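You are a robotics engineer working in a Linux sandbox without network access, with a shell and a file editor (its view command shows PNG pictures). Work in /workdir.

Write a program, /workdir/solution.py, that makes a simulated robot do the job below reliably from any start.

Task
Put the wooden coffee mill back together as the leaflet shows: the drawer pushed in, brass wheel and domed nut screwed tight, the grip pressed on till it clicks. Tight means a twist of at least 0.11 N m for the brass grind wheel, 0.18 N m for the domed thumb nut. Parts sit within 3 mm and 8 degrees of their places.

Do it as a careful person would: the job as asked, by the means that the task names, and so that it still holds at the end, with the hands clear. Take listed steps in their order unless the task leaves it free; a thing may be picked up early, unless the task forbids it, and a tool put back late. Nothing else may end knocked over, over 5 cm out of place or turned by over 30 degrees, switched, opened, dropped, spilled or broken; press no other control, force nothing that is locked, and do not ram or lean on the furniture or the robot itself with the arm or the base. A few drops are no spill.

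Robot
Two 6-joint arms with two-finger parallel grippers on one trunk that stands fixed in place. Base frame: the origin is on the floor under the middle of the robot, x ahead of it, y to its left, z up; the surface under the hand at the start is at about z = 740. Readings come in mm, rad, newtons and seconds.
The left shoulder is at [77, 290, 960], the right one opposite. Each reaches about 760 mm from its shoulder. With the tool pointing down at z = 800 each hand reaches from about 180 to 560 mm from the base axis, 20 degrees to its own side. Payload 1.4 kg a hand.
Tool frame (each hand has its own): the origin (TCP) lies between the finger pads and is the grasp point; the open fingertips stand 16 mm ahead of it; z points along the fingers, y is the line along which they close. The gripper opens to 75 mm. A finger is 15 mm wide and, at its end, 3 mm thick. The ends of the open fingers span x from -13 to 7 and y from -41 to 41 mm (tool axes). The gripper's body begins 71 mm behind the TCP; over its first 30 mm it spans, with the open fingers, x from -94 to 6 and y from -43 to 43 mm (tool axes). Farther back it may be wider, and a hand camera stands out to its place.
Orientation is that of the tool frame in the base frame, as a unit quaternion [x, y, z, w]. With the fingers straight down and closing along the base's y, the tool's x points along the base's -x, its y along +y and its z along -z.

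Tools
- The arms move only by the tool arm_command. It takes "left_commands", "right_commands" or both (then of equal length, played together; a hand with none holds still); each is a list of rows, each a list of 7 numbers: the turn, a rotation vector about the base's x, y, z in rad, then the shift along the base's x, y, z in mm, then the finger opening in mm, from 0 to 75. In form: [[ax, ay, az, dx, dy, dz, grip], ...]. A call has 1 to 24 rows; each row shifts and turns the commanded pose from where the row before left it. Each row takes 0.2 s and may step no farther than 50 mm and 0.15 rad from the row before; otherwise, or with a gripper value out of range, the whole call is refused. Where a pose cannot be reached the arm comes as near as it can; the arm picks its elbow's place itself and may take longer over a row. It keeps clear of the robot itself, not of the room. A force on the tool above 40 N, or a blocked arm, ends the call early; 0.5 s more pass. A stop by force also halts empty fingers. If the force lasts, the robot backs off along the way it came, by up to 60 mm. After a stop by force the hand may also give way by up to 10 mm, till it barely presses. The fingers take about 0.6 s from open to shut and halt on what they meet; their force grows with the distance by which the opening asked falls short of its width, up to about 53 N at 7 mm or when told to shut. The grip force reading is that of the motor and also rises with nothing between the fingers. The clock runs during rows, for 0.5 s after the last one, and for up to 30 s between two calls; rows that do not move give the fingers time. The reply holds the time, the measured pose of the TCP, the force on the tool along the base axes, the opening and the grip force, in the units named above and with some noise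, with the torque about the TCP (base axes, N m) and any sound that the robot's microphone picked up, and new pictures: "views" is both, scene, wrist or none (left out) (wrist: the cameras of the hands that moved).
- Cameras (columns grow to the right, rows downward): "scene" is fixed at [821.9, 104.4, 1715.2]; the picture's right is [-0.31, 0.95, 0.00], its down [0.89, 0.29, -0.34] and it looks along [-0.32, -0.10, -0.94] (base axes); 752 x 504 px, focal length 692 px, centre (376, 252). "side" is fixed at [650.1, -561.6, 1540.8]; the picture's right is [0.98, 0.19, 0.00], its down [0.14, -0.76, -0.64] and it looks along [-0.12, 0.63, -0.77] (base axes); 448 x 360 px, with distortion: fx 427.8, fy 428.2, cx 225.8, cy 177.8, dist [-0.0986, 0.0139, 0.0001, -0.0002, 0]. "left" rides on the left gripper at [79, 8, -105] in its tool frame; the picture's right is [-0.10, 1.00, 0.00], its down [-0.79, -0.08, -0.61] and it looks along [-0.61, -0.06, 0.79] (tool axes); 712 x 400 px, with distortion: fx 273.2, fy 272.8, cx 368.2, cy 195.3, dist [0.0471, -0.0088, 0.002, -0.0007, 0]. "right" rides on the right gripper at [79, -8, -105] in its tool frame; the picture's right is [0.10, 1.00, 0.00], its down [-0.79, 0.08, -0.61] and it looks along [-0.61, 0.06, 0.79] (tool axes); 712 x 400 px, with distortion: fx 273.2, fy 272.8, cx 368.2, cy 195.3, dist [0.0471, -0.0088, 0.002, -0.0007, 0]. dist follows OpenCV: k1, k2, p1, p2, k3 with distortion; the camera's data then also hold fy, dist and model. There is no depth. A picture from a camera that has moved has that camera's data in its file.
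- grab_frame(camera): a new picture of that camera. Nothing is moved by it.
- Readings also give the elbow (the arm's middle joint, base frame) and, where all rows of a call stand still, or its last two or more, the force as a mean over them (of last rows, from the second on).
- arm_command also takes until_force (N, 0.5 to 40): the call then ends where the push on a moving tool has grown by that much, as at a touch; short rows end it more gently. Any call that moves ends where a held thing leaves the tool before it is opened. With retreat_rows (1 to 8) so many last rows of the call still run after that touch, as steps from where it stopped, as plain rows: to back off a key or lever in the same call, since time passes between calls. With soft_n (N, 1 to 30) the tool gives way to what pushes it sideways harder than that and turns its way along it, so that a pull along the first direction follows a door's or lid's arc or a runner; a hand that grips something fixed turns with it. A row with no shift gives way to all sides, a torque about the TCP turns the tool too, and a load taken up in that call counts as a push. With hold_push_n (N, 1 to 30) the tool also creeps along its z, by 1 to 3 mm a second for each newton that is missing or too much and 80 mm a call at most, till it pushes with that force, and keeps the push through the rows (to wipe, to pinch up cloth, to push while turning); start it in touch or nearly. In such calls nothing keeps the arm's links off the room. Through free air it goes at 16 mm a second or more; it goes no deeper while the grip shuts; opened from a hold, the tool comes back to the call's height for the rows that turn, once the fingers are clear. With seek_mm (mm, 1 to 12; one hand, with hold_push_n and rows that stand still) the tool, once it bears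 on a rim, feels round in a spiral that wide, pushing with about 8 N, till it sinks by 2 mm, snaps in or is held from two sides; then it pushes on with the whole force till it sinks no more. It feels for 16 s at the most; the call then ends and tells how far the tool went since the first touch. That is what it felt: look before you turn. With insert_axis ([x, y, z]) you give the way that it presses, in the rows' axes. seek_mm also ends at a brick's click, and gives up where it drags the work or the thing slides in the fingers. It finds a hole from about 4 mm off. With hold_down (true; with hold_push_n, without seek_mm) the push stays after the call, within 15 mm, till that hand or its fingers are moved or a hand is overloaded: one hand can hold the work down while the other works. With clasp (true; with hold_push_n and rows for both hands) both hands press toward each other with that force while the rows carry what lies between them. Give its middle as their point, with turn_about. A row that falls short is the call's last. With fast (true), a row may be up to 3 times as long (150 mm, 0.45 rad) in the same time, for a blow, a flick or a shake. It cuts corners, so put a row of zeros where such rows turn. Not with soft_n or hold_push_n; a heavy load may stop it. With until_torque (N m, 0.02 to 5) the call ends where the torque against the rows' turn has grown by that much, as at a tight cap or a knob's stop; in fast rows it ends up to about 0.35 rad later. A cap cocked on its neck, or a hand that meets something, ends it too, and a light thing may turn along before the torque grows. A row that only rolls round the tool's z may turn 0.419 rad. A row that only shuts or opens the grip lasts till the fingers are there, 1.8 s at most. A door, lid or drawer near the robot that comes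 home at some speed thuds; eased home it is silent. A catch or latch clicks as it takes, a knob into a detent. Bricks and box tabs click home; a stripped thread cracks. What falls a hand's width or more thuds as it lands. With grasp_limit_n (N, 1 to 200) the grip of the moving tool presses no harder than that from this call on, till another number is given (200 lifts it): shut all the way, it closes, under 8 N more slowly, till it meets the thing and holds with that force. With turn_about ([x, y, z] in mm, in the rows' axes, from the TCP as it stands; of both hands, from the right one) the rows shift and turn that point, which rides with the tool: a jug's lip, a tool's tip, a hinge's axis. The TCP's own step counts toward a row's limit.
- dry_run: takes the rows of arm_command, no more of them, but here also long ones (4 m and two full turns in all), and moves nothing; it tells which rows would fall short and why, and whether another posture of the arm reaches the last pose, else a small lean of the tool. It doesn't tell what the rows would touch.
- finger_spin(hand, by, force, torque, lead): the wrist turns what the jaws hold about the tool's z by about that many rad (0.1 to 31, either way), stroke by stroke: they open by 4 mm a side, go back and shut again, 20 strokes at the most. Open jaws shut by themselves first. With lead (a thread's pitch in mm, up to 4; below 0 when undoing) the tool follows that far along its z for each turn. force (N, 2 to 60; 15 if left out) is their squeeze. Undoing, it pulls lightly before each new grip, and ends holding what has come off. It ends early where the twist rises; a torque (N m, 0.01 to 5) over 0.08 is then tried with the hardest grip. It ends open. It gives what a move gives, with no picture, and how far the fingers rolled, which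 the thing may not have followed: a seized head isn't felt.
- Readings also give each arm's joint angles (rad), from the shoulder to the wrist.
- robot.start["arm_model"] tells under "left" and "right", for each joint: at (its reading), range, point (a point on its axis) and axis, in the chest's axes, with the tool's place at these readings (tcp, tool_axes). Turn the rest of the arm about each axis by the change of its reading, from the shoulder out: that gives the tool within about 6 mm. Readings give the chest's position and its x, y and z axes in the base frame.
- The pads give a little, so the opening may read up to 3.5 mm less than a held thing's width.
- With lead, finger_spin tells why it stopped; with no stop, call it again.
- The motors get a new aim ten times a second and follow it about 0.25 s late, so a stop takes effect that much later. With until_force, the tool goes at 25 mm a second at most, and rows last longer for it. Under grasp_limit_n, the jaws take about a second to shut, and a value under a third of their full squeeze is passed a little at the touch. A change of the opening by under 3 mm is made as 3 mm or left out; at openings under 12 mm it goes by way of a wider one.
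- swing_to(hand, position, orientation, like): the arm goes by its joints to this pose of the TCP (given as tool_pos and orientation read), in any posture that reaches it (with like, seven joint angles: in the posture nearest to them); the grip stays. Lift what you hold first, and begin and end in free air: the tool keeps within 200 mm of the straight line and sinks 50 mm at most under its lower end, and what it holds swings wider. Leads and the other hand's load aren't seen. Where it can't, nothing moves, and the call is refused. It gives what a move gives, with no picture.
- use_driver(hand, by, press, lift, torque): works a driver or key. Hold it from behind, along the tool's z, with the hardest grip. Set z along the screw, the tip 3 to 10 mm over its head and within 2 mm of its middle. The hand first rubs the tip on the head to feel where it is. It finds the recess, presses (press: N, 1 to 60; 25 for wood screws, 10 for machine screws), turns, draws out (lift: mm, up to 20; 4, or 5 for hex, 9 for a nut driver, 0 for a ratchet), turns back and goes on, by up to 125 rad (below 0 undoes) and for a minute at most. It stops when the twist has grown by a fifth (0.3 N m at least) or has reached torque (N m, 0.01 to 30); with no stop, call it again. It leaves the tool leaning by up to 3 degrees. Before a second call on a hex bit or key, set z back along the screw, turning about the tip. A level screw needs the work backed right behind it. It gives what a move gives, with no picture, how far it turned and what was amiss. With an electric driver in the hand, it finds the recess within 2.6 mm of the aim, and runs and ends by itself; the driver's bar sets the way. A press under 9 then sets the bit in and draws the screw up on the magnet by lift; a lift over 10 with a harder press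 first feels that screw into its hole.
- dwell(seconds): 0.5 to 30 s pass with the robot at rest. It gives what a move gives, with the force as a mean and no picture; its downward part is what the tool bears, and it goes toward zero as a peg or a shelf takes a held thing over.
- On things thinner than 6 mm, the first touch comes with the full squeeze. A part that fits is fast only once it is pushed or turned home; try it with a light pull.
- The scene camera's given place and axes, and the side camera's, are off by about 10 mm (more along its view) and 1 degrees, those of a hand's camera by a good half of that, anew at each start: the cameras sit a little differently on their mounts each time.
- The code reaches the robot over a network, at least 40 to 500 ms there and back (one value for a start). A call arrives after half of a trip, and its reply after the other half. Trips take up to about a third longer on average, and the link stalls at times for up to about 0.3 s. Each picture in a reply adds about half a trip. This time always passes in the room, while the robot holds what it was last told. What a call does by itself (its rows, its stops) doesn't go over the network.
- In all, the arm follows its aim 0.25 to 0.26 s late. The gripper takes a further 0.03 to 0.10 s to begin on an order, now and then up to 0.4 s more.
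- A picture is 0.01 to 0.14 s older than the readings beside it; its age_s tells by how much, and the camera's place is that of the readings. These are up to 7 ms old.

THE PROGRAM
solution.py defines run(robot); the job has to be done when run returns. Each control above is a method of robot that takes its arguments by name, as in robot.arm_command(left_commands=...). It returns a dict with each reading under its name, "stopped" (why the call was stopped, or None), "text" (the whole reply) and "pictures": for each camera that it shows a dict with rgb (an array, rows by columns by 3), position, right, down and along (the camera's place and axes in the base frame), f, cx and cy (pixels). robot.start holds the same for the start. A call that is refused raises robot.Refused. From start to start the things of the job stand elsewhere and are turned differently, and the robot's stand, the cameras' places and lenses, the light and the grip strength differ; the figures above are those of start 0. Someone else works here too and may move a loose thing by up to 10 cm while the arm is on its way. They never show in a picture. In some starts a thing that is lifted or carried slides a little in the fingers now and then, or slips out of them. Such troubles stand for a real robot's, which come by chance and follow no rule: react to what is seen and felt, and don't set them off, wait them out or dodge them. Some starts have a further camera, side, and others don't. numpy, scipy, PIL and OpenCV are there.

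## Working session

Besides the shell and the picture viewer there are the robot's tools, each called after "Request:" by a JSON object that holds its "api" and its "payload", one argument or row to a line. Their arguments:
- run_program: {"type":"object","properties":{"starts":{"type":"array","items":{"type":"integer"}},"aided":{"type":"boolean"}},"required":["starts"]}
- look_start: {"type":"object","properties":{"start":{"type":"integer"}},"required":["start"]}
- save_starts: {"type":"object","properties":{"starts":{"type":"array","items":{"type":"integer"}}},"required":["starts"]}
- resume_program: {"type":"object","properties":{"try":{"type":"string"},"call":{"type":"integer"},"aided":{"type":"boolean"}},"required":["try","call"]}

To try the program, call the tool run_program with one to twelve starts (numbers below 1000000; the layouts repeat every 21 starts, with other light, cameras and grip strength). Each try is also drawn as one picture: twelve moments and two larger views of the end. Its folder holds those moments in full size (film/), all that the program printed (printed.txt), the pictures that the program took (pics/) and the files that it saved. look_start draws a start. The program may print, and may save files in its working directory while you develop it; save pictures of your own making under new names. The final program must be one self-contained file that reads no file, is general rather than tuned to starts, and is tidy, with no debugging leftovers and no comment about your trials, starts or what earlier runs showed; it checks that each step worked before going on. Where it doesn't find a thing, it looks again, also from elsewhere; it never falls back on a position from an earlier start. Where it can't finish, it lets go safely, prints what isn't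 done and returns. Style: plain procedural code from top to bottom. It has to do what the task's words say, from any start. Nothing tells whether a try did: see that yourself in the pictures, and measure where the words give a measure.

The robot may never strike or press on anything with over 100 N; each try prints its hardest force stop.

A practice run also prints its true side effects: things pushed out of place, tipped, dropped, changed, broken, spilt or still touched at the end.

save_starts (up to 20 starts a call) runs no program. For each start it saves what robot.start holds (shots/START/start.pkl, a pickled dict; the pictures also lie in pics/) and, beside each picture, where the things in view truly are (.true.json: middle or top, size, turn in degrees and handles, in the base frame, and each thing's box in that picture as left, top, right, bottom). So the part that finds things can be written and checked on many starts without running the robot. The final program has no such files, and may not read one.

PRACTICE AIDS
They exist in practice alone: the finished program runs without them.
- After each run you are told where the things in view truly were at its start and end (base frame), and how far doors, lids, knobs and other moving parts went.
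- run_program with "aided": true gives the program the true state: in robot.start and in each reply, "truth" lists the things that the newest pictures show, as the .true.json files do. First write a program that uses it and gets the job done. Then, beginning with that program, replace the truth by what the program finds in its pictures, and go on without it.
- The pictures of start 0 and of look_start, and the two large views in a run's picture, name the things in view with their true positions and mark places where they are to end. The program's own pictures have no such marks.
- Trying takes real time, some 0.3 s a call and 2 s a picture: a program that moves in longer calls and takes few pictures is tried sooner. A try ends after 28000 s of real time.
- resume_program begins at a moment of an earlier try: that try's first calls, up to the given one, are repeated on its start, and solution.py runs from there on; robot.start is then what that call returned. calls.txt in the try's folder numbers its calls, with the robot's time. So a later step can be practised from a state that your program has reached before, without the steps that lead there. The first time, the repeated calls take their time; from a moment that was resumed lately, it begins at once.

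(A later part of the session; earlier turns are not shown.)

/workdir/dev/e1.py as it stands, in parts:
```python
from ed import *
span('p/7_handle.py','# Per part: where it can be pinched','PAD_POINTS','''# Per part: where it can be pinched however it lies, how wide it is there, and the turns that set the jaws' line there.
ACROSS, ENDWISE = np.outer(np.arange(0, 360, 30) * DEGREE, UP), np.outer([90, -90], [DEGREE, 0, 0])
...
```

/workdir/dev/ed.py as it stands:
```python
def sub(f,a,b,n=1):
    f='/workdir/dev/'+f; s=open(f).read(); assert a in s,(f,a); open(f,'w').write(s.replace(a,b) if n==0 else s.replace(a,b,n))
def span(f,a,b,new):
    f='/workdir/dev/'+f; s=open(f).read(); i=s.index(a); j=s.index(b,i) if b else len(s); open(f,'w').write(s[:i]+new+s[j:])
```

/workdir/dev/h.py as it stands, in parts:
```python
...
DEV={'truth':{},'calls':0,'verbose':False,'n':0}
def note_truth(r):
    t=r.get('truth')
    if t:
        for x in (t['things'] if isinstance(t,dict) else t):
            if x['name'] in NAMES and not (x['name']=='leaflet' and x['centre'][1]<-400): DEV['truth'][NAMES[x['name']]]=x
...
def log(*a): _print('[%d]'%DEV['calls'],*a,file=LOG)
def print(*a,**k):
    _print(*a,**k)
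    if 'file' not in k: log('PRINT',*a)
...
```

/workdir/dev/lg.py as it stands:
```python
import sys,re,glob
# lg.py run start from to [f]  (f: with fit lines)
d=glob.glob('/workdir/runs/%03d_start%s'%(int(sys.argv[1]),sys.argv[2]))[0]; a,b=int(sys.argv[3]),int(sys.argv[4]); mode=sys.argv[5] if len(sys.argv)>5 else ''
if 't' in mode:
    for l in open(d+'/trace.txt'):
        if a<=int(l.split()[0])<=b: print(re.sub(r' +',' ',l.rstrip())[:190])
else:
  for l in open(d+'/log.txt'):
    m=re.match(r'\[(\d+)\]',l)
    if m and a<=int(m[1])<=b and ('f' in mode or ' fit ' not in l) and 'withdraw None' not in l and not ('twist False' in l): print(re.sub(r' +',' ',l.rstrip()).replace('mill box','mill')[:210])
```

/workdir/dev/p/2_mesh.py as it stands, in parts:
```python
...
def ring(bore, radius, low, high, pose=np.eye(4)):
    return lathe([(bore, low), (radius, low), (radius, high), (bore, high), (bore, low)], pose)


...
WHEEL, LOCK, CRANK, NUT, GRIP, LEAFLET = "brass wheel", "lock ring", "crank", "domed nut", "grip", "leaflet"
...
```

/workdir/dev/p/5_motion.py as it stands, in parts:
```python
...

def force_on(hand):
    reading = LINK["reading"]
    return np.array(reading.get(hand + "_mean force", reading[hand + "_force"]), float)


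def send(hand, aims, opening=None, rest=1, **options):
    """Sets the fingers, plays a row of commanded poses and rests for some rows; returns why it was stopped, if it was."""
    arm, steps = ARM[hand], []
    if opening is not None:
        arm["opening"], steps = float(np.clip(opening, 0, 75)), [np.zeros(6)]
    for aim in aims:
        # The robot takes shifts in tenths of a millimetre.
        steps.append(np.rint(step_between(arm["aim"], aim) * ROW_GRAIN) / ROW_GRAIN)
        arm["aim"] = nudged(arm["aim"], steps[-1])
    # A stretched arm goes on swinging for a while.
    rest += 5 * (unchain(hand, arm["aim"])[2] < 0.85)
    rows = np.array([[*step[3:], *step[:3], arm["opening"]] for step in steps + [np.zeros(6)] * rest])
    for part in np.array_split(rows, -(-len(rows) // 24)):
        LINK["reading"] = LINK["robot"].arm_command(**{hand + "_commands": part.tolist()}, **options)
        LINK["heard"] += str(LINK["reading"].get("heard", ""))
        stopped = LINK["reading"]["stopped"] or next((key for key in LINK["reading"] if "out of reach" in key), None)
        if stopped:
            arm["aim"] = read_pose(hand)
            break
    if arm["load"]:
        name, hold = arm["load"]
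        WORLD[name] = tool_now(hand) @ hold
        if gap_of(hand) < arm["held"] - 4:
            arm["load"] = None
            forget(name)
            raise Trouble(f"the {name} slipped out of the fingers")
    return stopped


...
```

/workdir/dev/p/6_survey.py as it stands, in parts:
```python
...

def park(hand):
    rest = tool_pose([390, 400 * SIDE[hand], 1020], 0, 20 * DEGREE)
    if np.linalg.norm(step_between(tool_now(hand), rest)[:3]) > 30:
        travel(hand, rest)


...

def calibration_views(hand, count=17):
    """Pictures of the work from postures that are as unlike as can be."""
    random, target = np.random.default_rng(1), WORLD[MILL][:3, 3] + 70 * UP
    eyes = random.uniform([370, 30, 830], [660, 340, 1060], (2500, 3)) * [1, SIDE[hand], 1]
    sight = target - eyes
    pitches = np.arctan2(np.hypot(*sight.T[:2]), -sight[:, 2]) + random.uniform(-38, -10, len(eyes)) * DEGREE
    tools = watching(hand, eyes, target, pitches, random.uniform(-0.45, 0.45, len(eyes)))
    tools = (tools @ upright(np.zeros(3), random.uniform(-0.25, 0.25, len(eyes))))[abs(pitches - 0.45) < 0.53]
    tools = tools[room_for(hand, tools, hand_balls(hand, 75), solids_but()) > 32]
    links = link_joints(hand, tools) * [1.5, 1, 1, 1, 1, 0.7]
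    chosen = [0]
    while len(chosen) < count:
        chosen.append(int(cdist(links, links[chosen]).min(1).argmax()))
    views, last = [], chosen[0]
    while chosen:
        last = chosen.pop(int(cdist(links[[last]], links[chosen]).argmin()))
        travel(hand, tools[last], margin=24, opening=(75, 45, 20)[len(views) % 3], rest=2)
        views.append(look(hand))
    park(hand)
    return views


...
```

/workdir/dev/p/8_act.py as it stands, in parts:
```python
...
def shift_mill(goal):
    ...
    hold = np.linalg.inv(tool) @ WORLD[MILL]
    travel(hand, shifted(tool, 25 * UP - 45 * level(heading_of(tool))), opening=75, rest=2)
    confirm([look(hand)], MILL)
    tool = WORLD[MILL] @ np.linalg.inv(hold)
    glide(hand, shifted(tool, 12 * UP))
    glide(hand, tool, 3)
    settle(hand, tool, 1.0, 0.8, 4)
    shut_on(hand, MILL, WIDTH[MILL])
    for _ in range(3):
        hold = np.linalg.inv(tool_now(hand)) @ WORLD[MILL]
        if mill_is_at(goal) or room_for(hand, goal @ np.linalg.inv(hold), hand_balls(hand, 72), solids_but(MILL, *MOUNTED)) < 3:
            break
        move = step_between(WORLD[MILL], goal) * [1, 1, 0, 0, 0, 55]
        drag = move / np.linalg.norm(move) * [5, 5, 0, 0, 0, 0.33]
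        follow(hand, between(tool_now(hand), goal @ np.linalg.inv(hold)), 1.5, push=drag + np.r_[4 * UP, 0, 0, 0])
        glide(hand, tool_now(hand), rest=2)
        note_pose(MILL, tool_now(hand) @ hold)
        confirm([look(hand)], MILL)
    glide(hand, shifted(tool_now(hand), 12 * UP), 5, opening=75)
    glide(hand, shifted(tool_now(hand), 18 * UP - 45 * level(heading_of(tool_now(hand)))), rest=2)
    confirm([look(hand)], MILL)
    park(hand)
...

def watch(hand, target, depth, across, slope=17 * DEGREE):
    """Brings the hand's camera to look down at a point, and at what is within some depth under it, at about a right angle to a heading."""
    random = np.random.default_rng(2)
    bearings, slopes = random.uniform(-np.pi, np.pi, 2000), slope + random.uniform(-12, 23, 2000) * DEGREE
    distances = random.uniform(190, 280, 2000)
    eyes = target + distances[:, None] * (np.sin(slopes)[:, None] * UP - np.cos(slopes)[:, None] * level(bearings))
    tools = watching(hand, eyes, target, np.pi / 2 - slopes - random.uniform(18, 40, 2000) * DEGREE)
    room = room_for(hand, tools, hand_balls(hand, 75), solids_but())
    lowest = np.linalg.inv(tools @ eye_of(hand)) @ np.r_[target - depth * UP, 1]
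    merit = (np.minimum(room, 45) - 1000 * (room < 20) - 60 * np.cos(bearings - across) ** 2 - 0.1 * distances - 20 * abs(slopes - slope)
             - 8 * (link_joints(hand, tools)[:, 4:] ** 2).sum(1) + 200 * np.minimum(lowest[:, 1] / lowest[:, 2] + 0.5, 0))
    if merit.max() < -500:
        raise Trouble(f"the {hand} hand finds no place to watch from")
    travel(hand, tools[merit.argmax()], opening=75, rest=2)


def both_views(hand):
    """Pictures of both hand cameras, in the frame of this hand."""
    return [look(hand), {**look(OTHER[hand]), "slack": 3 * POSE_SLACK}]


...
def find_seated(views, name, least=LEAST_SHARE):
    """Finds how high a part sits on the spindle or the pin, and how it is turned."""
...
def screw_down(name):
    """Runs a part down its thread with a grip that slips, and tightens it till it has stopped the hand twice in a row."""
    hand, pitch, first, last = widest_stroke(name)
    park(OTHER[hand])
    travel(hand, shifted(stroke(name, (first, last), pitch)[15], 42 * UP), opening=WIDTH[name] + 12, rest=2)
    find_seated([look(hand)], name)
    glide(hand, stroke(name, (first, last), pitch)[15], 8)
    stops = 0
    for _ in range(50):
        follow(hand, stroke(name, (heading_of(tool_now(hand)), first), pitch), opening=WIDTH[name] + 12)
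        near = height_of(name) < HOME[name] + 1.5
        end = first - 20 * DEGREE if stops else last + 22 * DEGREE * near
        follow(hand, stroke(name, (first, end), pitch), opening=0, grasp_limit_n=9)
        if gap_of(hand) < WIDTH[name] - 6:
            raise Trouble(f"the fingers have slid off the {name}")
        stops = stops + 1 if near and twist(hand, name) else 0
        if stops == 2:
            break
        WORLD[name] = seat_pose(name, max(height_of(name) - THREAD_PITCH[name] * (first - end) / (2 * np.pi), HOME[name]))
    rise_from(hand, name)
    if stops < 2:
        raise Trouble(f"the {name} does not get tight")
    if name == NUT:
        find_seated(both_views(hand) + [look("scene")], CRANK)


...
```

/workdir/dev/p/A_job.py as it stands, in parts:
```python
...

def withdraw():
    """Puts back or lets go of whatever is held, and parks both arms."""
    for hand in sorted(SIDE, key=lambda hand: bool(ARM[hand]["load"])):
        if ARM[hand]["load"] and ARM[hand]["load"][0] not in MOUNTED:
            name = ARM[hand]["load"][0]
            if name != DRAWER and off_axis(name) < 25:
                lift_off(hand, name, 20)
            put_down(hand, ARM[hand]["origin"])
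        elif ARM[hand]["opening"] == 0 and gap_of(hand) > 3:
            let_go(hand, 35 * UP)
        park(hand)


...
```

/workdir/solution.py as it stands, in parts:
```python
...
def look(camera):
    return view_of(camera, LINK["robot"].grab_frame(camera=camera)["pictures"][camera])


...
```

```bash
cd /workdir/dev; python3 lg.py 52 18 518 590 | cut -c1-170; python3 lg.py 52 18 521 536 t | cut -c1-170; echo; python3 lg.py 49 7 0 2000 | grep -B6 -A6 PRINT | cut -c1-170 | head -90
```

```text
[518] no regrasp domed nut
[518] fetch domed nut left hd -60 p 56 jaw 26 to [685.5 60.4 740. ] cpu 29
[518] take domed nut left hd -60 p 56 jaw 26 [715.4 8.4 740. ] lean 0 cpu 29
[526] unsettled [-0.5 -0.1 -1.5]
[526] shut at [13.4 -5.6 19.1]
[528] took domed nut gap 22.3
[534] put down [685.5 60.4 740. ]
[536] take domed nut left hd -25 p 49 [690.8 55.7 738.4] lean 0 cpu 30
[545] shut at [ 7.8 -0. 16.5]
[547] took domed nut gap 24.9
[547] ease 124
[554] hold [ 1.9 9.6 206. ] yaw -59.8 lean 4.5 tip [0.2 1. ]
[561] lower True [ 1.4 -0.3 184.3] yaw -60.4 lean 0.1 TRUE domed nut [ 0. 0. 183.] yaw 68.0 tilt 0 | mill [455. 12.] 84.0 0
[568] seated domed nut 7.2 [ 0.8 0.3 184.2] yaw -125.7 lean 1.0 TRUE domed nut [ 0. 0. 183.] yaw 4.0 tilt 0 | mill [455. 12.] 84.0 0
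[568] strokes left [ 34. 19. -86.]
[572] seated domed nut 7.0 [ 0.4 0. 184. ] yaw -125.7 lean 0.1 TRUE domed nut [ 0. 0. 183.] yaw 4.0 tilt 0 | mill [455. 12.] 84.0 0
521 follow glide l 13 t 1384.8 [703.7 17.2 765.9] hd -60 p 56 jaw 26 lag [1.3 2.4 3.8] 0.4 F [-1.2 0.5 0.2] gap 40.3 0.0
522 follow glide l 10 t 1387.7 [706.2 12.3 764.1] hd -60 p 56 jaw 26 lag [1.7 1. 4. ] 0.4 F [-0.4 0.8 0.3] gap 40.3 0.0
523 settle g l 7 t 1390.0 [704.6 12.1 760.4] hd -60 p 56 jaw 25 lag [1.9 1.2 3.8] 0.4 F [0. 0.6 0.4] gap 40.3 0.1
524 settle g l 7 t 1392.2 [704.4 11.6 759.8] hd -60 p 56 jaw 25 lag [1.4 1. 2. ] 0.3 F [-1.2 -0.2 1. ] gap 40.3 0.1
525 settle g l 7 t 1394.5 [704.2 11.5 760. ] hd -60 p 57 jaw 26 lag [0.7 0.4 0.7] 0.2 F [1.4 0.3 0.5] gap 40.3 0.1
526 settle g l 7 t 1396.7 [704.4 11.8 760. ] hd -60 p 56 jaw 26 lag [ 0.3 0.1 -0.1] 0.2 F [-0.1 0.6 1.4] gap 40.3 0.0
527 shut_on g l 8 t 1399.3 [706.3 11.9 763.9] hd -60 p 56 jaw 26 lag [2. 0.1 3.7] 0.4 F [-0.6 0.3 0.9] gap 22.3 51.2
528 follow glide l 13 t 1402.8 [702.8 12.6 794.5] hd -61 p 55 jaw 25 lag [ -3.7 1.4 -12.7] 1.6 F [ 1. -0.5 -0.9] gap 22.3 50.6
529 follow travel l 8 t 1405.2 [677.2 66. 799.7] hd -61 p 55 jaw 26 lag [ -4.7 0.8 -13. ] 2.1 F [ 0.5 -0.6 -0.9] gap 22.3 50.7
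530 follow glide l 8 t 1407.7 [678.5 65.7 773.3] hd -60 p 56 jaw 26 lag [-4.6 1.6 -4.9] 1.6 F [-0.5 -0.3 -0.7] gap 22.3 51.3
531 follow glide l 7 t 1409.9 [679.5 65.5 766.9] hd -60 p 56 jaw 26 lag [-2.6 1. -1.3] 1.1 F [-0.1 0.5 0.2] gap 22.3 51.1
532 let_go put_down l 2 t 1411.3 [680.8 64.9 768.3] hd -60 p 56 jaw 26 lag [-1.3 0.5 0.1] 0.7 F [0.3 0.1 0. ] gap 34.2 0.1
533 follow glide l 7 t 1413.6 [655.8 88.9 785.8] hd -60 p 56 jaw 26 lag [-0.1 -0.7 -4. ] 0.6 F [ 1.2 -0.2 -0.8] gap 34.2 0.1
535 follow travel l 4 t 1415.8 [640.5 92.3 812.3] hd -63 p 56 jaw 27 lag [ 0.4 -0.2 -1.9] 0.3 F [ 0.4 -0.6 -0.1] gap 34.2 0.1
536 follow travel l 19 t 1420.5 [ 388.8 399. 1019.5] hd 0 p 19 lag [ 0.9 -1.3 -0.5] 0.5 F [ 1. 0.6 -0.5] gap 34.2 0.1

[153] CK drawer call 153 t 329.5 cpu 60
[154] take cone burr right hd 15 p 43 [ 549.6 -124.5 740. ] lean 0 cpu 61
[159] shut at [14.4 0. 26.6]
[161] took cone burr gap 16.5
[161] ease 130
[168] hold [ 0.3 -1.2 202.5] yaw -79.9 lean 1.3 tip [0.3 0.7]
[178] PRINT Trying again, as the cone burr slipped out of the fingers.
[184] overlook
[193] overlook
[202] cands cone burr 1 | 0.24 0.53 [ 323. -258.] 180
[202] cands cone burr 8 | 0.18 0.45 [ 384. -204.] 106 | 0.15 0.39 [ 337. -399.] 106
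[209] cands cone burr 2 | 0.15 0.34 [ 476. -356.] 106
[210] examined cone burr False TRUE [471.0, -4.0, 838.0] tilt 0 yaw 105.0
[215] cands cone burr 2
[216] examined cone burr False TRUE [471.0, -4.0, 838.0] tilt 0 yaw 105.0
[224] cands cone burr 2
[225] examined cone burr False TRUE [471.0, -4.0, 838.0] tilt 0 yaw 105.0
[225] PRINT The cone burr is not seen on the table.
[230] seated cone burr 0.6 [ 0.1 0.3 85.6] yaw 0.0 lean 0.4 TRUE cone burr [ 0. 0. 85.] yaw 4.0 tilt 0 | mill [471. -4.] 101.0 0
[233] CK cone_burr call 233 t 545.5 cpu 142
[234] take ring burr right hd 40 p 43 [ 469.4 -128.2 740. ] lean 0 cpu 143
[238] shut at [ 9.6 -0.9 21.1]
[240] took ring burr gap 42.4
[240] ease 114
--
[617] shut at [16.2 0.5 31.5]
[619] took grip gap 27.0
[619] ease 140
[625] hold [ 78.9 0.8 196.2] yaw -95.1 lean 1.3 tip [-0. -0.]
[630] lower True [ 78.3 1.3 171.5] yaw -95.2 lean 0.4 TRUE grip [ 77.7 1.2 171. ] yaw -24.0 tilt 1 | mill [471. -4.] 101.0 0
[635] seated grip 1.6 [ 78.6 1.6 170.2] yaw -95.2 lean 0.4 TRUE grip [ 77.8 2.2 170. ] yaw -24.0 tilt 0 | mill [471. -4.] 101.0 0
[651] PRINT Trying again, as the grip does not click.
[658] seated grip 1.3 [ 78.4 1. 170.2] yaw -95.5 lean 0.3 TRUE grip [ 77.7 1.2 170. ] yaw -24.0 tilt 0 | mill [471. -4.] 101.0 0
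[667] EXTRA {'heard': 'snap'}
[672] seated grip 0.2 [ 78.2 1.6 169. ] yaw -95.3 lean 0.4 TRUE grip [ 77.8 2.2 169. ] yaw -24.0 tilt 0 | mill [471. -4.] 101.0 0
[674] pressed TRUE grip [ 77.8 2.2 169. ] yaw -24.0 tilt 0 | mill [471. -4.] 101.0 0 TRUE crank [ -0.1 0.1 161. ] yaw 1.0 tilt 0 | mill [471. -4.] 101.0 0
[675] CK grip call 675 t 1671.3 cpu 175
[676] PRINT DONE 676
[676] rss 270 cpu 175.067690966
```

```bash
cd /workdir/dev; python3 lg.py 49 7 640 672 t | cut -c1-150; cd ../runs; for d in 04[279]_start*; do c=$(grep -h "heard': 'snap" $d/log.txt | tail -1 | sed 's/\[\([0-9]*\)\].*/\1/'); [ -n "$c" ] && echo -n "$d n=$(grep -c press_grip.*[lr] $d/trace.txt) " && grep "^$c " $d/trace.txt | sed 's/  */ /g' | cut -c1-130; done
```

```text
640 settle g l 2 t 1599.3 [451.1 73.7 968.8] hd -30 p 19 lag [ 0.6 0.6 -1.6] 0.8 F [ 1.5 -0.2 0. ] gap 0.0 10.4
641 follow glide l 6 t 1601.1 [451.5 74.7 964.8] hd -30 p 19 lag [-0. -0.2 -0.3] 0.2 F [-0.1 -2. 1.1] gap 0.0 9.7
642 press_grip g l 8 t 1603.2 [449.9 75.2 964. ] hd -30 p 19 lag [ 5.6 -3.4 14. ] 3.0 F [ 0.5 -0.1 4.4] gap 0.0 9.4
643 press_grip g l 9 t 1605.6 [449.6 75.3 962.6] hd -30 p 18 lag [15.1 -9. 30.5] 6.8 F [-0.3 0.1 8.1] gap 0.0 9.7
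644 press_grip g l 8 t 1607.8 [448. 75.4 961. ] hd -30 p 18 lag [ 21.9 -13.6 42.2] 9.7 F [ 1.1 -0.6 10.5] gap 0.0 9.7
645 press_grip g l 7 t 1609.8 [447.1 76.5 960.1] hd -30 p 17 lag [ 27.2 -16.4 50.7] 11.7 F [ 1. -1.3 15.6] gap 0.0 9.2
646 press_grip g l 6 t 1611.5 [446.4 76.8 959.5] hd -30 p 17 lag [ 31. -18.7 56.3] 13.3 F [ 1. -0.6 15.9] gap 0.0 10.3
647 press_grip g l 6 t 1613.3 [446. 76.3 958.8] hd -30 p 17 lag [ 35.2 -21.7 61.6] 14.7 F [ 0.8 -0.4 19.7] gap 0.0 9.7
648 press_grip g l 6 t 1615.1 [445.3 76. 958. ] hd -30 p 17 lag [ 39.2 -24.5 66.7] 16.5 F [ 1.1 0.1 20. ] gap 0.0 9.6
649 press_grip g l 6 t 1616.8 [443.9 76.3 956.3] hd -30 p 16 lag [ 42.6 -26.8 70.4] 17.6 F [ 0.5 -0.3 21.7] gap 0.0 9.4
650 press_grip g l 12 t 1619.8 [450.5 75. 964.9] hd -30 p 19 lag [-1. 0.5 0.1] 0.3 F [-0.4 -0.3 -0.6] gap 0.0 10.1
651 follow glide l 7 t 1621.8 [451. 75.4 990.5] hd -30 p 19 lag [-0.9 0.7 1.1] 0.5 F [ 0.2 0.3 -1.2] gap 0.0 9.6
652 follow travel l 15 t 1625.4 [ 390.5 401.4 1019.4] hd -0 p 20 lag [ 1.2 1. -0.6] 0.4 F [ 1.2 -0.1 -0.2] gap 0.0 9.8
654 follow travel l 16 t 1630.0 [395.5 108.6 985. ] hd -46 p 51 lag [-0.3 1.2 -0.1] 0.4 F [ 0.2 -0.2 -0.3] gap 75.1 0.1
655 follow travel r 19 t 1634.5 [ 386.1 -12.4 1010.4] hd 56 p 55 lag [ 1.7 -1.1 -0.6] 0.6 F [0.7 0.5 0. ] gap 74.8 0.1
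659 follow travel l 14 t 1639.1 [ 389.9 401.3 1020.1] hd -0 p 20 lag [ 0.3 -0.6 0.2] 0.4 F [-0.5 -0.7 -1. ] gap 75.1 0.1
660 follow travel r 17 t 1643.1 [ 392. -398.8 1019.5] hd 0 p 20 lag [ 1.6 1.9 -0.4] 0.3 F [-0.5 0.7 0.3] gap 74.8 0.1
661 follow travel l 16 t 1651.6 [454.8 71.8 989.8] hd -30 p 22 lag [1.1 0.1 0.8] 0.2 F [ 1.3 -1. -0.7] gap 0.0 0.0
662 follow glide l 8 t 1653.7 [451.5 73.4 967.6] hd -30 p 22 lag [-0. 0.4 -2. ] 0.4 F [1. 0.4 0. ] gap 0.0 0.0
663 follow glide l 6 t 1655.5 [451.2 72.9 964.9] hd -30 p 22 lag [-0.4 -0.1 1.7] 0.1 F [ 0.2 -0.3 0.6] gap 0.0 0.1
664 press_grip g l 8 t 1657.7 [450.6 73.7 964. ] hd -30 p 22 lag [ 7.1 -4.2 15.5] 3.4 F [ 0. -0.6 3.4] gap 0.0 0.1
665 press_grip g l 9 t 1660.1 [449.9 73.6 962.4] hd -30 p 21 lag [ 17.8 -10.8 32.7] 7.7 F [ 0.6 -0.7 7.9] gap 0.0 0.1
666 press_grip g l 8 t 1662.2 [449.2 74.7 961.4] hd -30 p 21 lag [ 26.6 -15.7 45.6] 10.9 F [ 0.7 -1.3 12. ] gap 0.0 0.1
667 press_grip g l 7 t 1664.2 [448.7 74.1 959.4] hd -30 p 21 lag [ 33.7 -20.5 53.6] 13.6 F [ 1.4 0. 14.7] gap 0.0 0.1
668 press_grip g l 10 t 1666.8 [451.7 73.9 964.1] hd -30 p 22 lag [-0.3 0.7 -0.1] 0.3 F [-0.6 0.1 -0.3] gap 0.0 0.1
669 follow glide l 7 t 1668.8 [451.8 73.3 989.3] hd -30 p 22 lag [-0.3 0.5 0.4] 0.2 F [-0.6 0.4 0.5] gap 0.0 0.0
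042_start0 n=5 612 press_grip g l 7 t 1545.0 [467. 54.4 961.1] hd -30 p 27 lag [ 35.4 -18.9 56.4] 13.5 F [-0.6 1.2 16.1] gap 0.0 8.0
042_start10 n=5 649 press_grip g l 8 t 1645.4 [491.3 70.3 958.7] hd -30 p 30 lag [ 46.3 -23.7 67.7] 16.6 F [ 0. 0. 14.4] gap 0.0 10.5
042_start13 n=6 622 press_grip g l 6 t 1757.0 [455.3 91.4 958.8] hd -25 p 21 lag [ 36.7 -20.4 57.9] 14.3 F [ 0.2 -0.5 15.6] gap 0.0 9.1
042_start6 n=5 603 press_grip g l 7 t 1419.7 [446.7 71.4 960. ] hd -30 p 21 lag [ 28.4 -16.7 51.2] 12.0 F [ 0.5 -0.1 13.4] gap 0.7 0.1
042_start8 n=6 652 press_grip g l 7 t 1618.7 [490.6 69.9 958.9] hd -30 p 27 lag [ 45.9 -26.5 68. ] 17.0 F [ 0.4 0.5 16.5] gap 0.0 10.7
047_start1 n=6 744 press_grip g l 7 t 1874.0 [522.6 69.4 957. ] hd -25 p 36 lag [ 64.8 -32.5 86.1] 21.6 F [ 0.3 0.2 17.2] gap 0.0 9.9
047_start12 n=5 596 press_grip g l 7 t 1414.7 [446. 70.9 960.1] hd -31 p 21 lag [ 30.8 -19. 51.8] 13.1 F [ 0.3 -0.2 12.9] gap 0.0 10.2
047_start15 n=5 599 press_grip g l 7 t 1453.2 [444.8 72.3 960.2] hd -30 p 18 lag [ 28.7 -17.5 51.4] 12.1 F [ 1.2 0. 15.3] gap 0.4 0.0
047_start3 n=5 692 press_grip g l 8 t 1730.9 [499.1 68.6 957.7] hd -30 p 30 lag [ 50.4 -28.1 72.5] 18.1 F [ 1.3 -0.8 14.6] gap 0.7 0.0
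047_start5 n=5 611 press_grip g l 7 t 1572.4 [467.4 85. 959. ] hd -25 p 24 lag [ 38.9 -20.9 57. ] 14.2 F [ 0.4 -0.1 13.8] gap 0.2 0.2
047_start9 n=6 622 press_grip g l 7 t 1492.7 [489. 38.9 958.7] hd -30 p 34 lag [ 50.6 -29.7 75.2] 19.4 F [-0.5 0.2 16.4] gap 0.0 0.0
049_start11 n=6 751 press_grip g l 7 t 2074.4 [490.8 41.3 957.1] hd -31 p 33 lag [ 56.5 -35.3 78.4] 19.9 F [ 0.2 -0.8 16.2] gap 0.0 9.7
049_start14 n=5 624 press_grip g l 7 t 1506.1 [450.9 67.1 959.1] hd -31 p 21 lag [ 34.6 -22.1 54.3] 13.9 F [-0.8 -0.2 16.6] gap 0.3 0.0
049_start16 n=6 808 press_grip g l 7 t 2122.7 [464.3 76.8 958.5] hd -31 p 24 lag [ 41.8 -26. 63. ] 16.2 F [ 1.4 0.1 16.5] gap 0.0 0.0
049_start17 n=6 607 press_grip g l 6 t 1592.4 [460.3 81.1 960.7] hd -30 p 21 lag [ 32.4 -18.3 55.9] 13.1 F [-1.2 0.5 17.3] gap 0.0 0.1
049_start19 n=5 657 press_grip g l 7 t 1650.6 [446.1 82.8 960.2] hd -30 p 19 lag [ 24.8 -15.7 48.1] 11.2 F [-0.3 -1.2 14.5] gap 0.3 0.0
049_start2 n=5 630 press_grip g l 7 t 1743.9 [458.1 72. 959.3] hd -31 p 24 lag [ 35.7 -22.2 56.6] 14.5 F [ 0.8 -0.5 14.4] gap 0.0 0.0
049_start4 n=5 667 press_grip g l 7 t 1912.8 [464.3 78.4 962.1] hd -30 p 25 lag [ 31.6 -16.7 50.9] 12.5 F [-0.9 0.6 16.8] gap 0.3 0.0
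049_start7 n=14 667 press_grip g l 7 t 1664.2 [448.7 74.1 959.4] hd -30 p 21 lag [ 33.7 -20.5 53.6] 13.6 F [ 1.4 0. 14.7] gap 0.0 0.1
```

```bash
cd /workdir/runs; python3 - <<'E'
import glob,re
for d in sorted(glob.glob('04[2-9]_start*')):
    try: L=open(d+'/log.txt').read().split('\n'); T={int(l.split()[0]):l for l in open(d+'/trace.txt')}
    except: continue
    last=None
    for l in L:
        m=re.match(r'\[(\d+)\] took (.*) gap',l)
        if m: last=int(m[1])
        if 'slipped' in l and 'PRINT' in l:
            c=int(re.match(r'\[(\d+)\]',l)[1]); tt=lambda k: float(re.search(r' t ([\d.]+)',T[k])[1]); k=max(x for x in T if x<=c)
            print(d,l.split('as the')[1][:14],'calls',c-last,'dt %.0f'%(tt(k)-tt(last)),re.sub(' +',' ',T[k])[:90])
E
```

```text
042_start10  grip slipped  calls 1 dt 4 596 follow travel l 20 t 1533.3 [ 566.4 101.7 1002.6] hd -25 p 53 lag [ 3. 19.5 -30.5] 2.8
047_start2  hopper slippe calls 1 dt 3 255 follow travel r 13 t 589.4 [ 486.7 -212.8 954.4] hd -75 p 38 lag [-12.8 1.4 -43.4] 7.6
047_start7  sleeve slippe calls 1 dt 2 230 follow travel r 18 t 468.1 [ 555.2 -118.7 867.2] hd 7 p 39 lag [ 88.2 -108.2 -115.3] 2
049_start11  hopper slippe calls 62 dt 162 314 follow glide r 8 t 755.7 [ 438.9 -266.5 839.2] hd 75 p 37 lag [-0.3 -1.1 -3.4] 0.5 F [
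049_start11  hopper slippe calls 1 dt 2 347 follow travel r 24 t 868.4 [ 492.5 -189.2 898.8] hd 76 p 36 lag [ -12.5 -220. -163.5] 
049_start11  brass wheel s calls 38 dt 74 417 follow glide l 8 t 1057.5 [436.6 122. 799.1] hd -41 p 41 lag [-1.6 -1.2 -3.9] 0.7 F [ 
049_start16  sleeve slippe calls 1 dt 2 210 follow travel r 20 t 435.3 [548.6 -44.7 879.7] hd 24 p 45 lag [ 77. -112.7 -149.8] 20.
049_start16  sleeve slippe calls 17 dt 36 277 follow glide r 8 t 648.2 [ 557.1 -160.8 800.6] hd 0 p 43 lag [-0.4 -0.3 -4.3] 0.4 F [1
049_start16  hopper slippe calls 1 dt 1 369 follow travel r 23 t 890.9 [ 487. -189.4 870.1] hd 77 p 40 lag [ 7.2 -256. -198.2] 17.
049_start17  cone burr sli calls 36 dt 67 136 follow glide r 8 t 305.1 [ 512.8 -143.6 804.8] hd 20 p 44 lag [-0.2 -1.3 -9.6] 0.4 F [
049_start18  cone burr sli calls 55 dt 138 158 follow glide r 8 t 405.5 [610.9 -48.9 811.8] hd 30 p 47 lag [-0.8 -0.8 -6.6] 0.5 F [ 0
049_start2  crank slipped calls 1 dt 3 434 follow travel l 17 t 1107.6 [567. 45.3 895.5] hd -23 p 46 lag [ 49.8 49.5 -141.2] 12.9
049_start7  cone burr sli calls 17 dt 32 178 follow glide r 7 t 375.8 [466.2 -7.2 898.5] hd 36 p 45 lag [1.8 0.4 4.9] 0.7 F [0. 0.1
```

```bash
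cd /workdir/dev; sed -n 1,60p p/2_mesh.py; sed -n 125,170p p/2_mesh.py; cat p/4_calib.py
```

```text
# ---------------------------------------------------------------- shapes

def tube(rings):
    """Corners and quadrilateral faces of a solid given as a row of closed rings."""
    count, sides = rings.shape[:2]
    faces = [[i * sides + k, i * sides + (k + 1) % sides, (i + 1) * sides + (k + 1) % sides, (i + 1) * sides + k]
             for i in range(count - 1) for k in range(sides)]
    return rings.reshape(-1, 3), np.array(faces)


def lathe(profile, pose=np.eye(4), sides=32):
    """A turned solid from (radius, height) pairs, running from the foot outward and up."""
    circle = level(np.arange(sides) * 2 * np.pi / sides)
    return tube(np.array([apply(pose, radius * circle + height * UP) for radius, height in profile]))


def loft(levels):
    """A solid from rectangles (x from, x to, y from, y to, height), running as for lathe."""
    return tube(np.array([[[x1, y1, z], [x0, y1, z], [x0, y0, z], [x1, y0, z]] for x0, x1, y0, y1, z in levels], float))


def slab(profile, x=0.0, y=0.0):
    """A closed solid from (half width, half depth, height) triples around (x, y)."""
    profile = [(0, 0, profile[0][2]), *profile, (0, 0, profile[-1][2])]
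    return loft([(x - a, x + a, y - b, y + b, z) for a, b, z in profile])


def model(*solids, spacing=1.5, counts=None):
    """Triangles of some solids, and points along their edges with the normals of the two faces there."""
    triangles, edges = [], []
    for corners, faces in solids:
        quad = corners[faces]
        normal = np.cross(quad[:, 2] - quad[:, 0], quad[:, 3] - quad[:, 1])
        normal /= np.linalg.norm(normal, axis=1, keepdims=True) + 1e-12
        triangles += [quad[:, [0, 1, 2]], quad[:, [0, 2, 3]]]
        owner = {(face[k], face[(k + 1) % 4]): i for i, face in enumerate(faces.tolist()) for k in range(4)}
        edges += [[corners[a], corners[b], normal[i], normal[owner[b, a]]]
                  for (a, b), i in owner.items() if a < b and (b, a) in owner]
    edges, triangles = np.array(edges), np.concatenate(triangles)
    bend, length = (edges[:, 2] * edges[:, 3]).sum(1), np.linalg.norm(edges[:, 1] - edges[:, 0], axis=1)
    if counts is None:
        counts = np.where((bend < 0.9999) & (length > 0.2), np.ceil(length / spacing), 0).astype(int)
    share = np.concatenate([(np.arange(count) + 0.5) / max(count, 1) for count in counts])[:, None]
    edges, bend, length = (np.repeat(values, counts, axis=0) for values in (edges, bend, length))
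    area = np.linalg.norm(np.cross(triangles[:, 1] - triangles[:, 0], triangles[:, 2] - triangles[:, 0]), axis=1)
    return {"points": edges[:, 0] + share * (edges[:, 1] - edges[:, 0]), "along": (edges[:, 1] - edges[:, 0]) / length[:, None],
            "normals": edges[:, 2:], "sharp": bend < 0.75, "triangles": triangles[area > 1e-6], "counts": counts}


def ring(bore, radius, low, high, pose=np.eye(4)):
    return lathe([(bore, low), (radius, low), (radius, high), (bore, high), (bore, low)], pose)


def finger(side):
    """A finger in the tool's axes, with its pad on the middle plane."""
    levels = [(0, 0, 0, -66), (-60, 7.4, 23, -66), (-60, 7.4, 23, -54), (-44, 6.7, 17.3, -38), (-33.7, 6.1, 11.4, -23),
              (-26, 5.7, 6.4, -8), (-9.6, 5.8, 2.7, 14.6), (-8, 4.4, 1, 15.5), (0, 0, 0.5, 15.5)]
    return loft([(back, front, *sorted((0.5 * side, thick * side)), z) for back, front, thick, z in levels])


          **dict.fromkeys((BURR, SLEEVE, WHEEL, LOCK), [(1, 0, 0)])}


def surface_of(name, count=40):
    """Points spread evenly over a thing's faces."""
    triangles, random = SHAPES[name]["triangles"], np.random.default_rng(0)
    area = np.linalg.norm(np.cross(triangles[:, 1] - triangles[:, 0], triangles[:, 2] - triangles[:, 0]), axis=1)
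    return np.einsum("nk,nkj->nj", random.dirichlet(np.ones(3), count), triangles[random.choice(len(area), count, p=area / area.sum())])


def middle_of(name):
    points = SHAPES[name]["points"]
    return (points.min(0) + points.max(0)) / 2


def downs_of(name, sides=1):
    """The directions in a thing's own axes that may point down, its foot's first; a turned part is tried on so many sides."""
    downs = [-UP]
    for down in FALLEN.get(name, ()):
        count = sides if name not in (DRAWER, CRANK) and down[0] else 1
        downs += list(spin(np.outer(np.arange(count) * 2 * np.pi / count, UP)) @ down / np.linalg.norm(down))
    return np.array(downs)


def touching(name, pose):
    """A thing's pose when it is lowered or raised till it just touches the table."""
    return shifted(pose, (TABLE - pose[2, 3] - min((SHAPES[name]["points"] @ pose[2, :3]).min(), 0)) * UP)


def resting(name, pose, down=None):
    """A thing's pose when it is tipped about its middle to rest on the table: on a given side, or on the nearest."""
    downs = downs_of(name, 360)
    now = pose[:3, :3] @ (downs[(downs @ pose[2, :3]).argmin()] if down is None else down)
    tip = spin(level(np.arctan2(now[0], -now[1])) * np.arccos(np.clip(-now[2], -1, 1)))
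    return touching(name, pose_of(tip @ pose[:3, :3], apply(pose, middle_of(name))) @ upright(-middle_of(name)))


def spins_freely(name, pose):
    """Whether a thing looks the same however it is turned about the vertical."""
    return name in ROUND and abs(pose[2, 2]) > 0.8


# ---------------------------------------------------------------- calibration

def picture_features(view):
    """Distinct points of a picture, as directions from the camera, and their descriptors."""
    sift = cv2.SIFT_create(1500, 3, 0.02, 10, 1.6, enable_precise_upscale=True)
    mask = view["free"].copy()
    for triangles in view["fingers"][view["camera"]]:
        blot(mask, view, triangles.reshape(-1, 3), 20)
    keys, words = sift.detectAndCompute(cv2.cvtColor(view["rgb"], cv2.COLOR_RGB2GRAY), mask)
    if words is None:
        return np.zeros((0, 2)), np.zeros((0, 128), np.float32)
    return to_rays(view, np.array([key.pt for key in keys]))[:, :2], np.sqrt(words / words.sum(1, keepdims=True))


def point_tracks(views):
    """Points seen in three pictures or more: each sighting's picture, point and direction."""
    features = [picture_features(view) for view in views]
    first = np.r_[0, np.cumsum([len(rays) for rays, _ in features])]
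    pairs = []
    for i, j in zip(*np.tril_indices(len(views), -1)):
        (rays_i, words_i), (rays_j, words_j) = features[i], features[j]
        if min(len(rays_i), len(rays_j)) < 20:
            continue
        likeness = words_i @ words_j.T
        rows, best = np.arange(len(rays_i)), likeness.argmax(1)
        mutual, top = likeness.argmax(0)[best] == rows, likeness[rows, best]
        likeness[rows, best] = 0
        rows = rows[mutual & (1 - top < 0.56 * (1 - likeness.max(1)))]
        if len(rows) < 15:
            continue
        found, agrees = cv2.findEssentialMat(rays_i[rows], rays_j[best[rows]], np.eye(3), cv2.USAC_MAGSAC, 0.999, 0.003)
        if found is not None and (agrees > 0).sum() >= 14:
            rows = rows[agrees[:, 0] > 0]
            pairs.append([first[i] + rows, first[j] + best[rows]])
    if not pairs:
        raise Trouble("the hand cameras see too little to be calibrated")
    pairs = np.concatenate(pairs, axis=1)
    count, point = connected_components(sparse.coo_matrix((np.ones(pairs.shape[1]), pairs), (first[-1],) * 2), False)
    picture = np.repeat(np.arange(len(views)), np.diff(first))
    sightings = np.bincount(point)
    pictures = np.bincount(np.unique(np.c_[point, picture], axis=0)[:, 0], minlength=count)
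    keep = ((sightings >= 3) & (sightings == pictures))[point]
    return picture[keep], np.unique(point[keep], return_inverse=True)[1], np.vstack([rays for rays, _ in features])[keep]


def summed(index, values, count):
    total = np.zeros((count,) + values.shape[1:])
    np.add.at(total, index, values)
    return total


def modelled_cameras(views, errors):
    """The cameras' poses for the arms' errors, and how they change with these."""
    poses, slopes = [], np.zeros((len(views), 6, 2, errors.shape[1]))
    for k, view in enumerate(views):
        hand, which = view["camera"], list(SIDE).index(view["camera"])
        varied = errors[which] + 1e-5 * np.eye(errors.shape[1] + 1, errors.shape[1])
        links = view["joints"] + joint_error(varied, gravity_load(hand, view["joints"]), view["lag"])
        pose = base_of(hand, varied) @ chain(hand, links)[0] @ mount_of(hand, varied)
        poses.append(pose[-1])
        slopes[k, :, which] = step_between(pose[-1], pose[:-1]).T / 1e-5
    return np.array(poses), slopes.reshape(6 * len(views), -1)


def calibrate(views):
    """Finds both arms' errors by bundle adjustment; returns how many points of each picture agree with them."""
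    picture, point, seen = point_tracks(views)
    count, size = point.max() + 1, len(views)
    usual, variance = np.tile(USUAL_ERRORS, 2), np.tile(ERROR_SPREAD, 2) ** 2
    errors = usual.copy()
    poses = modelled_cameras(views, errors.reshape(2, -1))[0]
    middle = poses[:, :3, 3].mean(0)

    # Points are kept as unit 4-vectors, so that far ones do no harm.
    eyes = (poses[picture, :3, 3] - middle) / 300
    rays = np.einsum("nij,nj->ni", poses[picture, :3, :3], np.c_[seen, np.ones(len(seen))])
    rays /= np.linalg.norm(rays, axis=1, keepdims=True)
    across = np.eye(3) - rays[:, :, None] * rays[:, None]
    meeting = np.linalg.solve(summed(point, across, count) + 1e-9 * np.eye(3), summed(point, across @ eyes[..., None], count))[..., 0]
    eye, ray = (summed(point, v, count) / np.bincount(point)[:, None] for v in (eyes, rays))
    depth = ((meeting - eye) * ray).sum(1, keepdims=True)
    points = np.c_[eye + ray * np.where(depth < 0.3, 7, np.minimum(depth, 10)), np.ones(count)]

    for turn in range(36):
        points /= np.linalg.norm(points, axis=1, keepdims=True)
        tangent = np.swapaxes(np.linalg.svd(points[:, None])[2][:, 1:], 1, 2)
        eyes, axes, nearness = (poses[picture, :3, 3] - middle) / 300, poses[picture, :3, :3], points[point, 3:]
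        sight = points[point, :3] - nearness * eyes
        local = np.einsum("nji,nj->ni", axes, sight)
        depth = np.maximum(local[:, 2:], 1e-3)
        miss = 273 * (local[:, :2] / depth - seen)
        slope = np.concatenate([np.broadcast_to(np.eye(2), (len(seen), 2, 2)), -(local[:, :2] / depth)[..., None]], 2)
        slope = 273 / depth[..., None] * slope @ np.swapaxes(axes, 1, 2)
        by_pose = np.concatenate([-slope * nearness[..., None] / 300, np.cross(slope, sight[:, None])], 2)
        by_point = np.concatenate([slope, -slope @ eyes[..., None]], 2) @ tangent[point]
        distance = np.linalg.norm(miss, axis=1)
        weight = (local[:, 2] > 1e-3) / (1 + (distance / max(0.5, 30 * 0.8 ** turn)) ** 2) ** (1 if turn < 26 else 2) / 0.4 ** 2
        pose_rows, point_rows = (np.swapaxes(v, 1, 2) * weight[:, None, None] for v in (by_pose, by_point))
        point_system = summed(point, point_rows @ by_point, count)
        damping = 1 + 1e-4 * (turn < 28) * np.trace(point_system, axis1=1, axis2=2)
        point_inverse = np.linalg.inv(point_system + np.eye(3) * damping[:, None, None])
        point_pull = summed(point, point_rows @ miss[..., None], count)
        coupling = np.zeros((size, 6, count, 3))
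        coupling[picture, :, point] = pose_rows @ by_point
        coupling = coupling.reshape(6 * size, count, 3)
        reduced = np.einsum("anj,njk->ank", coupling, point_inverse, optimize=True).reshape(6 * size, -1)
        system = linalg.block_diag(*summed(picture, pose_rows @ by_pose, size)) - reduced @ coupling.reshape(6 * size, -1).T
        pull = summed(picture, pose_rows @ miss[..., None], size).ravel() - reduced @ point_pull.ravel()

        # The arm model ties the cameras together; its errors follow from where the cameras come to lie.
        modelled, slopes = modelled_cameras(views, errors.reshape(2, -1))
        tie = np.linalg.inv(slopes * variance @ slopes.T + np.diag(np.tile(POSE_SLACK, size) ** 2))
        stray = step_between(modelled, poses).ravel() + slopes @ (errors - usual)
        step = -np.linalg.solve(system + tie, pull + tie @ stray)
        errors = usual + variance * (slopes.T @ tie @ (stray + step))
        poses = nudged(poses, step.reshape(size, 6))
        move = -point_inverse @ (point_pull + np.tensordot(step, coupling, 1)[..., None])
        points += (tangent @ move)[..., 0] * np.minimum(1, 0.2 / (np.linalg.norm(move, axis=1) + 1e-9))

    for hand, found in zip(SIDE, errors.reshape(2, -1)):
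        ARM[hand].update(errors=found, base=base_of(hand, found))
    for view, pose in zip(views, poses):
        view["pose"] = pose
    return np.bincount(picture[distance < 1], minlength=size)
```

```bash
cd /workdir/dev; PYTHONPATH=. python3 - <<'E'
from ed import *
import os
def cut(f,a,b):
    s=open(f).read(); i=s.index(a); j=s.index(b,i); open(f,'w').write(s[:i]+s[j:]); return s[i:j]
park=cut('p/6_survey.py','def park','def calibration_views'); watch=cut('p/8_act.py','def watch(','def both_views')
open('p/5_motion.py','a').write(park+watch)
force=cut('p/5_motion.py','def force_on','def send'); sub('h.py','def note_truth',force+'def note_truth')
sub('p/2_mesh.py','spacing=1.5, counts=None)','spacing=1.5)')
sub('p/2_mesh.py','    if counts is None:\n        counts =','    counts =')
sub('p/2_mesh.py',', "counts": counts}','}')
sub('p/2_mesh.py','def ring(bore, radius, low, high, pose=np.eye(4)):','def ring(bore, radius, low, high):')
sub('p/2_mesh.py','(bore, high), (bore, low)], pose)','(bore, high), (bore, low)])')
sub('p/8_act.py','find_seated(both_views(hand) + [look("scene")], CRANK)','find_seated(both_views(hand) + [look("scene")], CRANK, 0)')
os.rename('p/7_handle.py','p/6_handle.py'); os.rename('p/9_find.py','p/7_find.py'); os.rename('p/8_act.py','p/9_act.py'); os.rename('p/6_survey.py','p/8_survey.py')
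span('p/A_job.py','    withdraw()\n',None,'''    withdraw()
''') if False else None
s=open('p/A_job.py').read(); i=s.rindex('    withdraw()')
open('p/A_job.py','w').write(s[:i]+'''    for _ in range(3):
        try:
            return withdraw()
        except (Trouble, robot.Refused) as trouble:
            print(f"The hands are not clear yet, as {trouble}.")
''')
E
cat core.py; ./mk.sh p/*.py; cat > unused.py <<'E'
import ast,re
src=open('/workdir/solution.py').read(); tree=ast.parse(src); names={}
for n in tree.body:
    if isinstance(n,(ast.FunctionDef,ast.ClassDef)): names[n.name]=n.lineno
    elif isinstance(n,ast.Assign):
        for t in n.targets:
            for x in ast.walk(t):
                if isinstance(x,ast.Name): names[x.id]=n.lineno
    elif isinstance(n,(ast.Import,ast.ImportFrom)):
        for a in n.names: names[a.asname or a.name]=n.lineno
uses={}
for x in ast.walk(tree):
    if isinstance(x,ast.Name) and isinstance(x.ctx,ast.Load): uses.setdefault(x.id,[]).append(x.lineno)
print('unused',[n for n in names if n not in uses]); print('early',[(n,min(uses[n]),l) for n,l in names.items() if n in uses and min(uses[n])<l])
for f in ast.walk(tree):
    if isinstance(f,ast.FunctionDef):
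        st={x.id for x in ast.walk(f) if isinstance(x,ast.Name) and isinstance(x.ctx,ast.Store)}|{a.arg for a in f.args.args}; ld={x.id for x in ast.walk(f) if isinstance(x,ast.Name) and isinstance(x.ctx,ast.Load)}
        if st-ld-{'_'}: print(f.name,st-ld-{'_'})
        if st&set(names): print('shadow',f.name,st&set(names))
print('long',sum(len(l)>140 for l in src.split('\n')),max(map(len,src.split('\n'))),len(src.split('\n')))
E
python3 unused.py
```

```text
import glob,os,pickle,sys,time,json
def load_core(G,names=None):
    for f in sorted(glob.glob('/workdir/dev/p/*.py')):
        if names is None or os.path.basename(f)[0] in names: exec(compile(open(f).read(),f,'exec'),G)
built
unused ['ndimage']
early [('placed_view', 474, 479), ('eye_of', 476, 498), ('grid', 427, 584), ('arm_balls', 489, 745), ('posture', 471, 848), ('tool_now', 788, 854), ('gap_of', 471, 858), ('between', 435, 904), ('forget', 886, 1026), ('sightings', 645, 1384), ('move_aside', 1714, 1733), ('find_seated', 1933, 1936), ('clicked', 2062, 2071), ('attempt', 944, 2142), ('run', 418, 2155)]
shadow edge_frame {'run'}
shadow find_edges {'grid', 'between'}
shadow point_tracks {'sightings'}
hand_balls {'hand'}
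shadow settle {'attempt'}
long 18 166 2174
```

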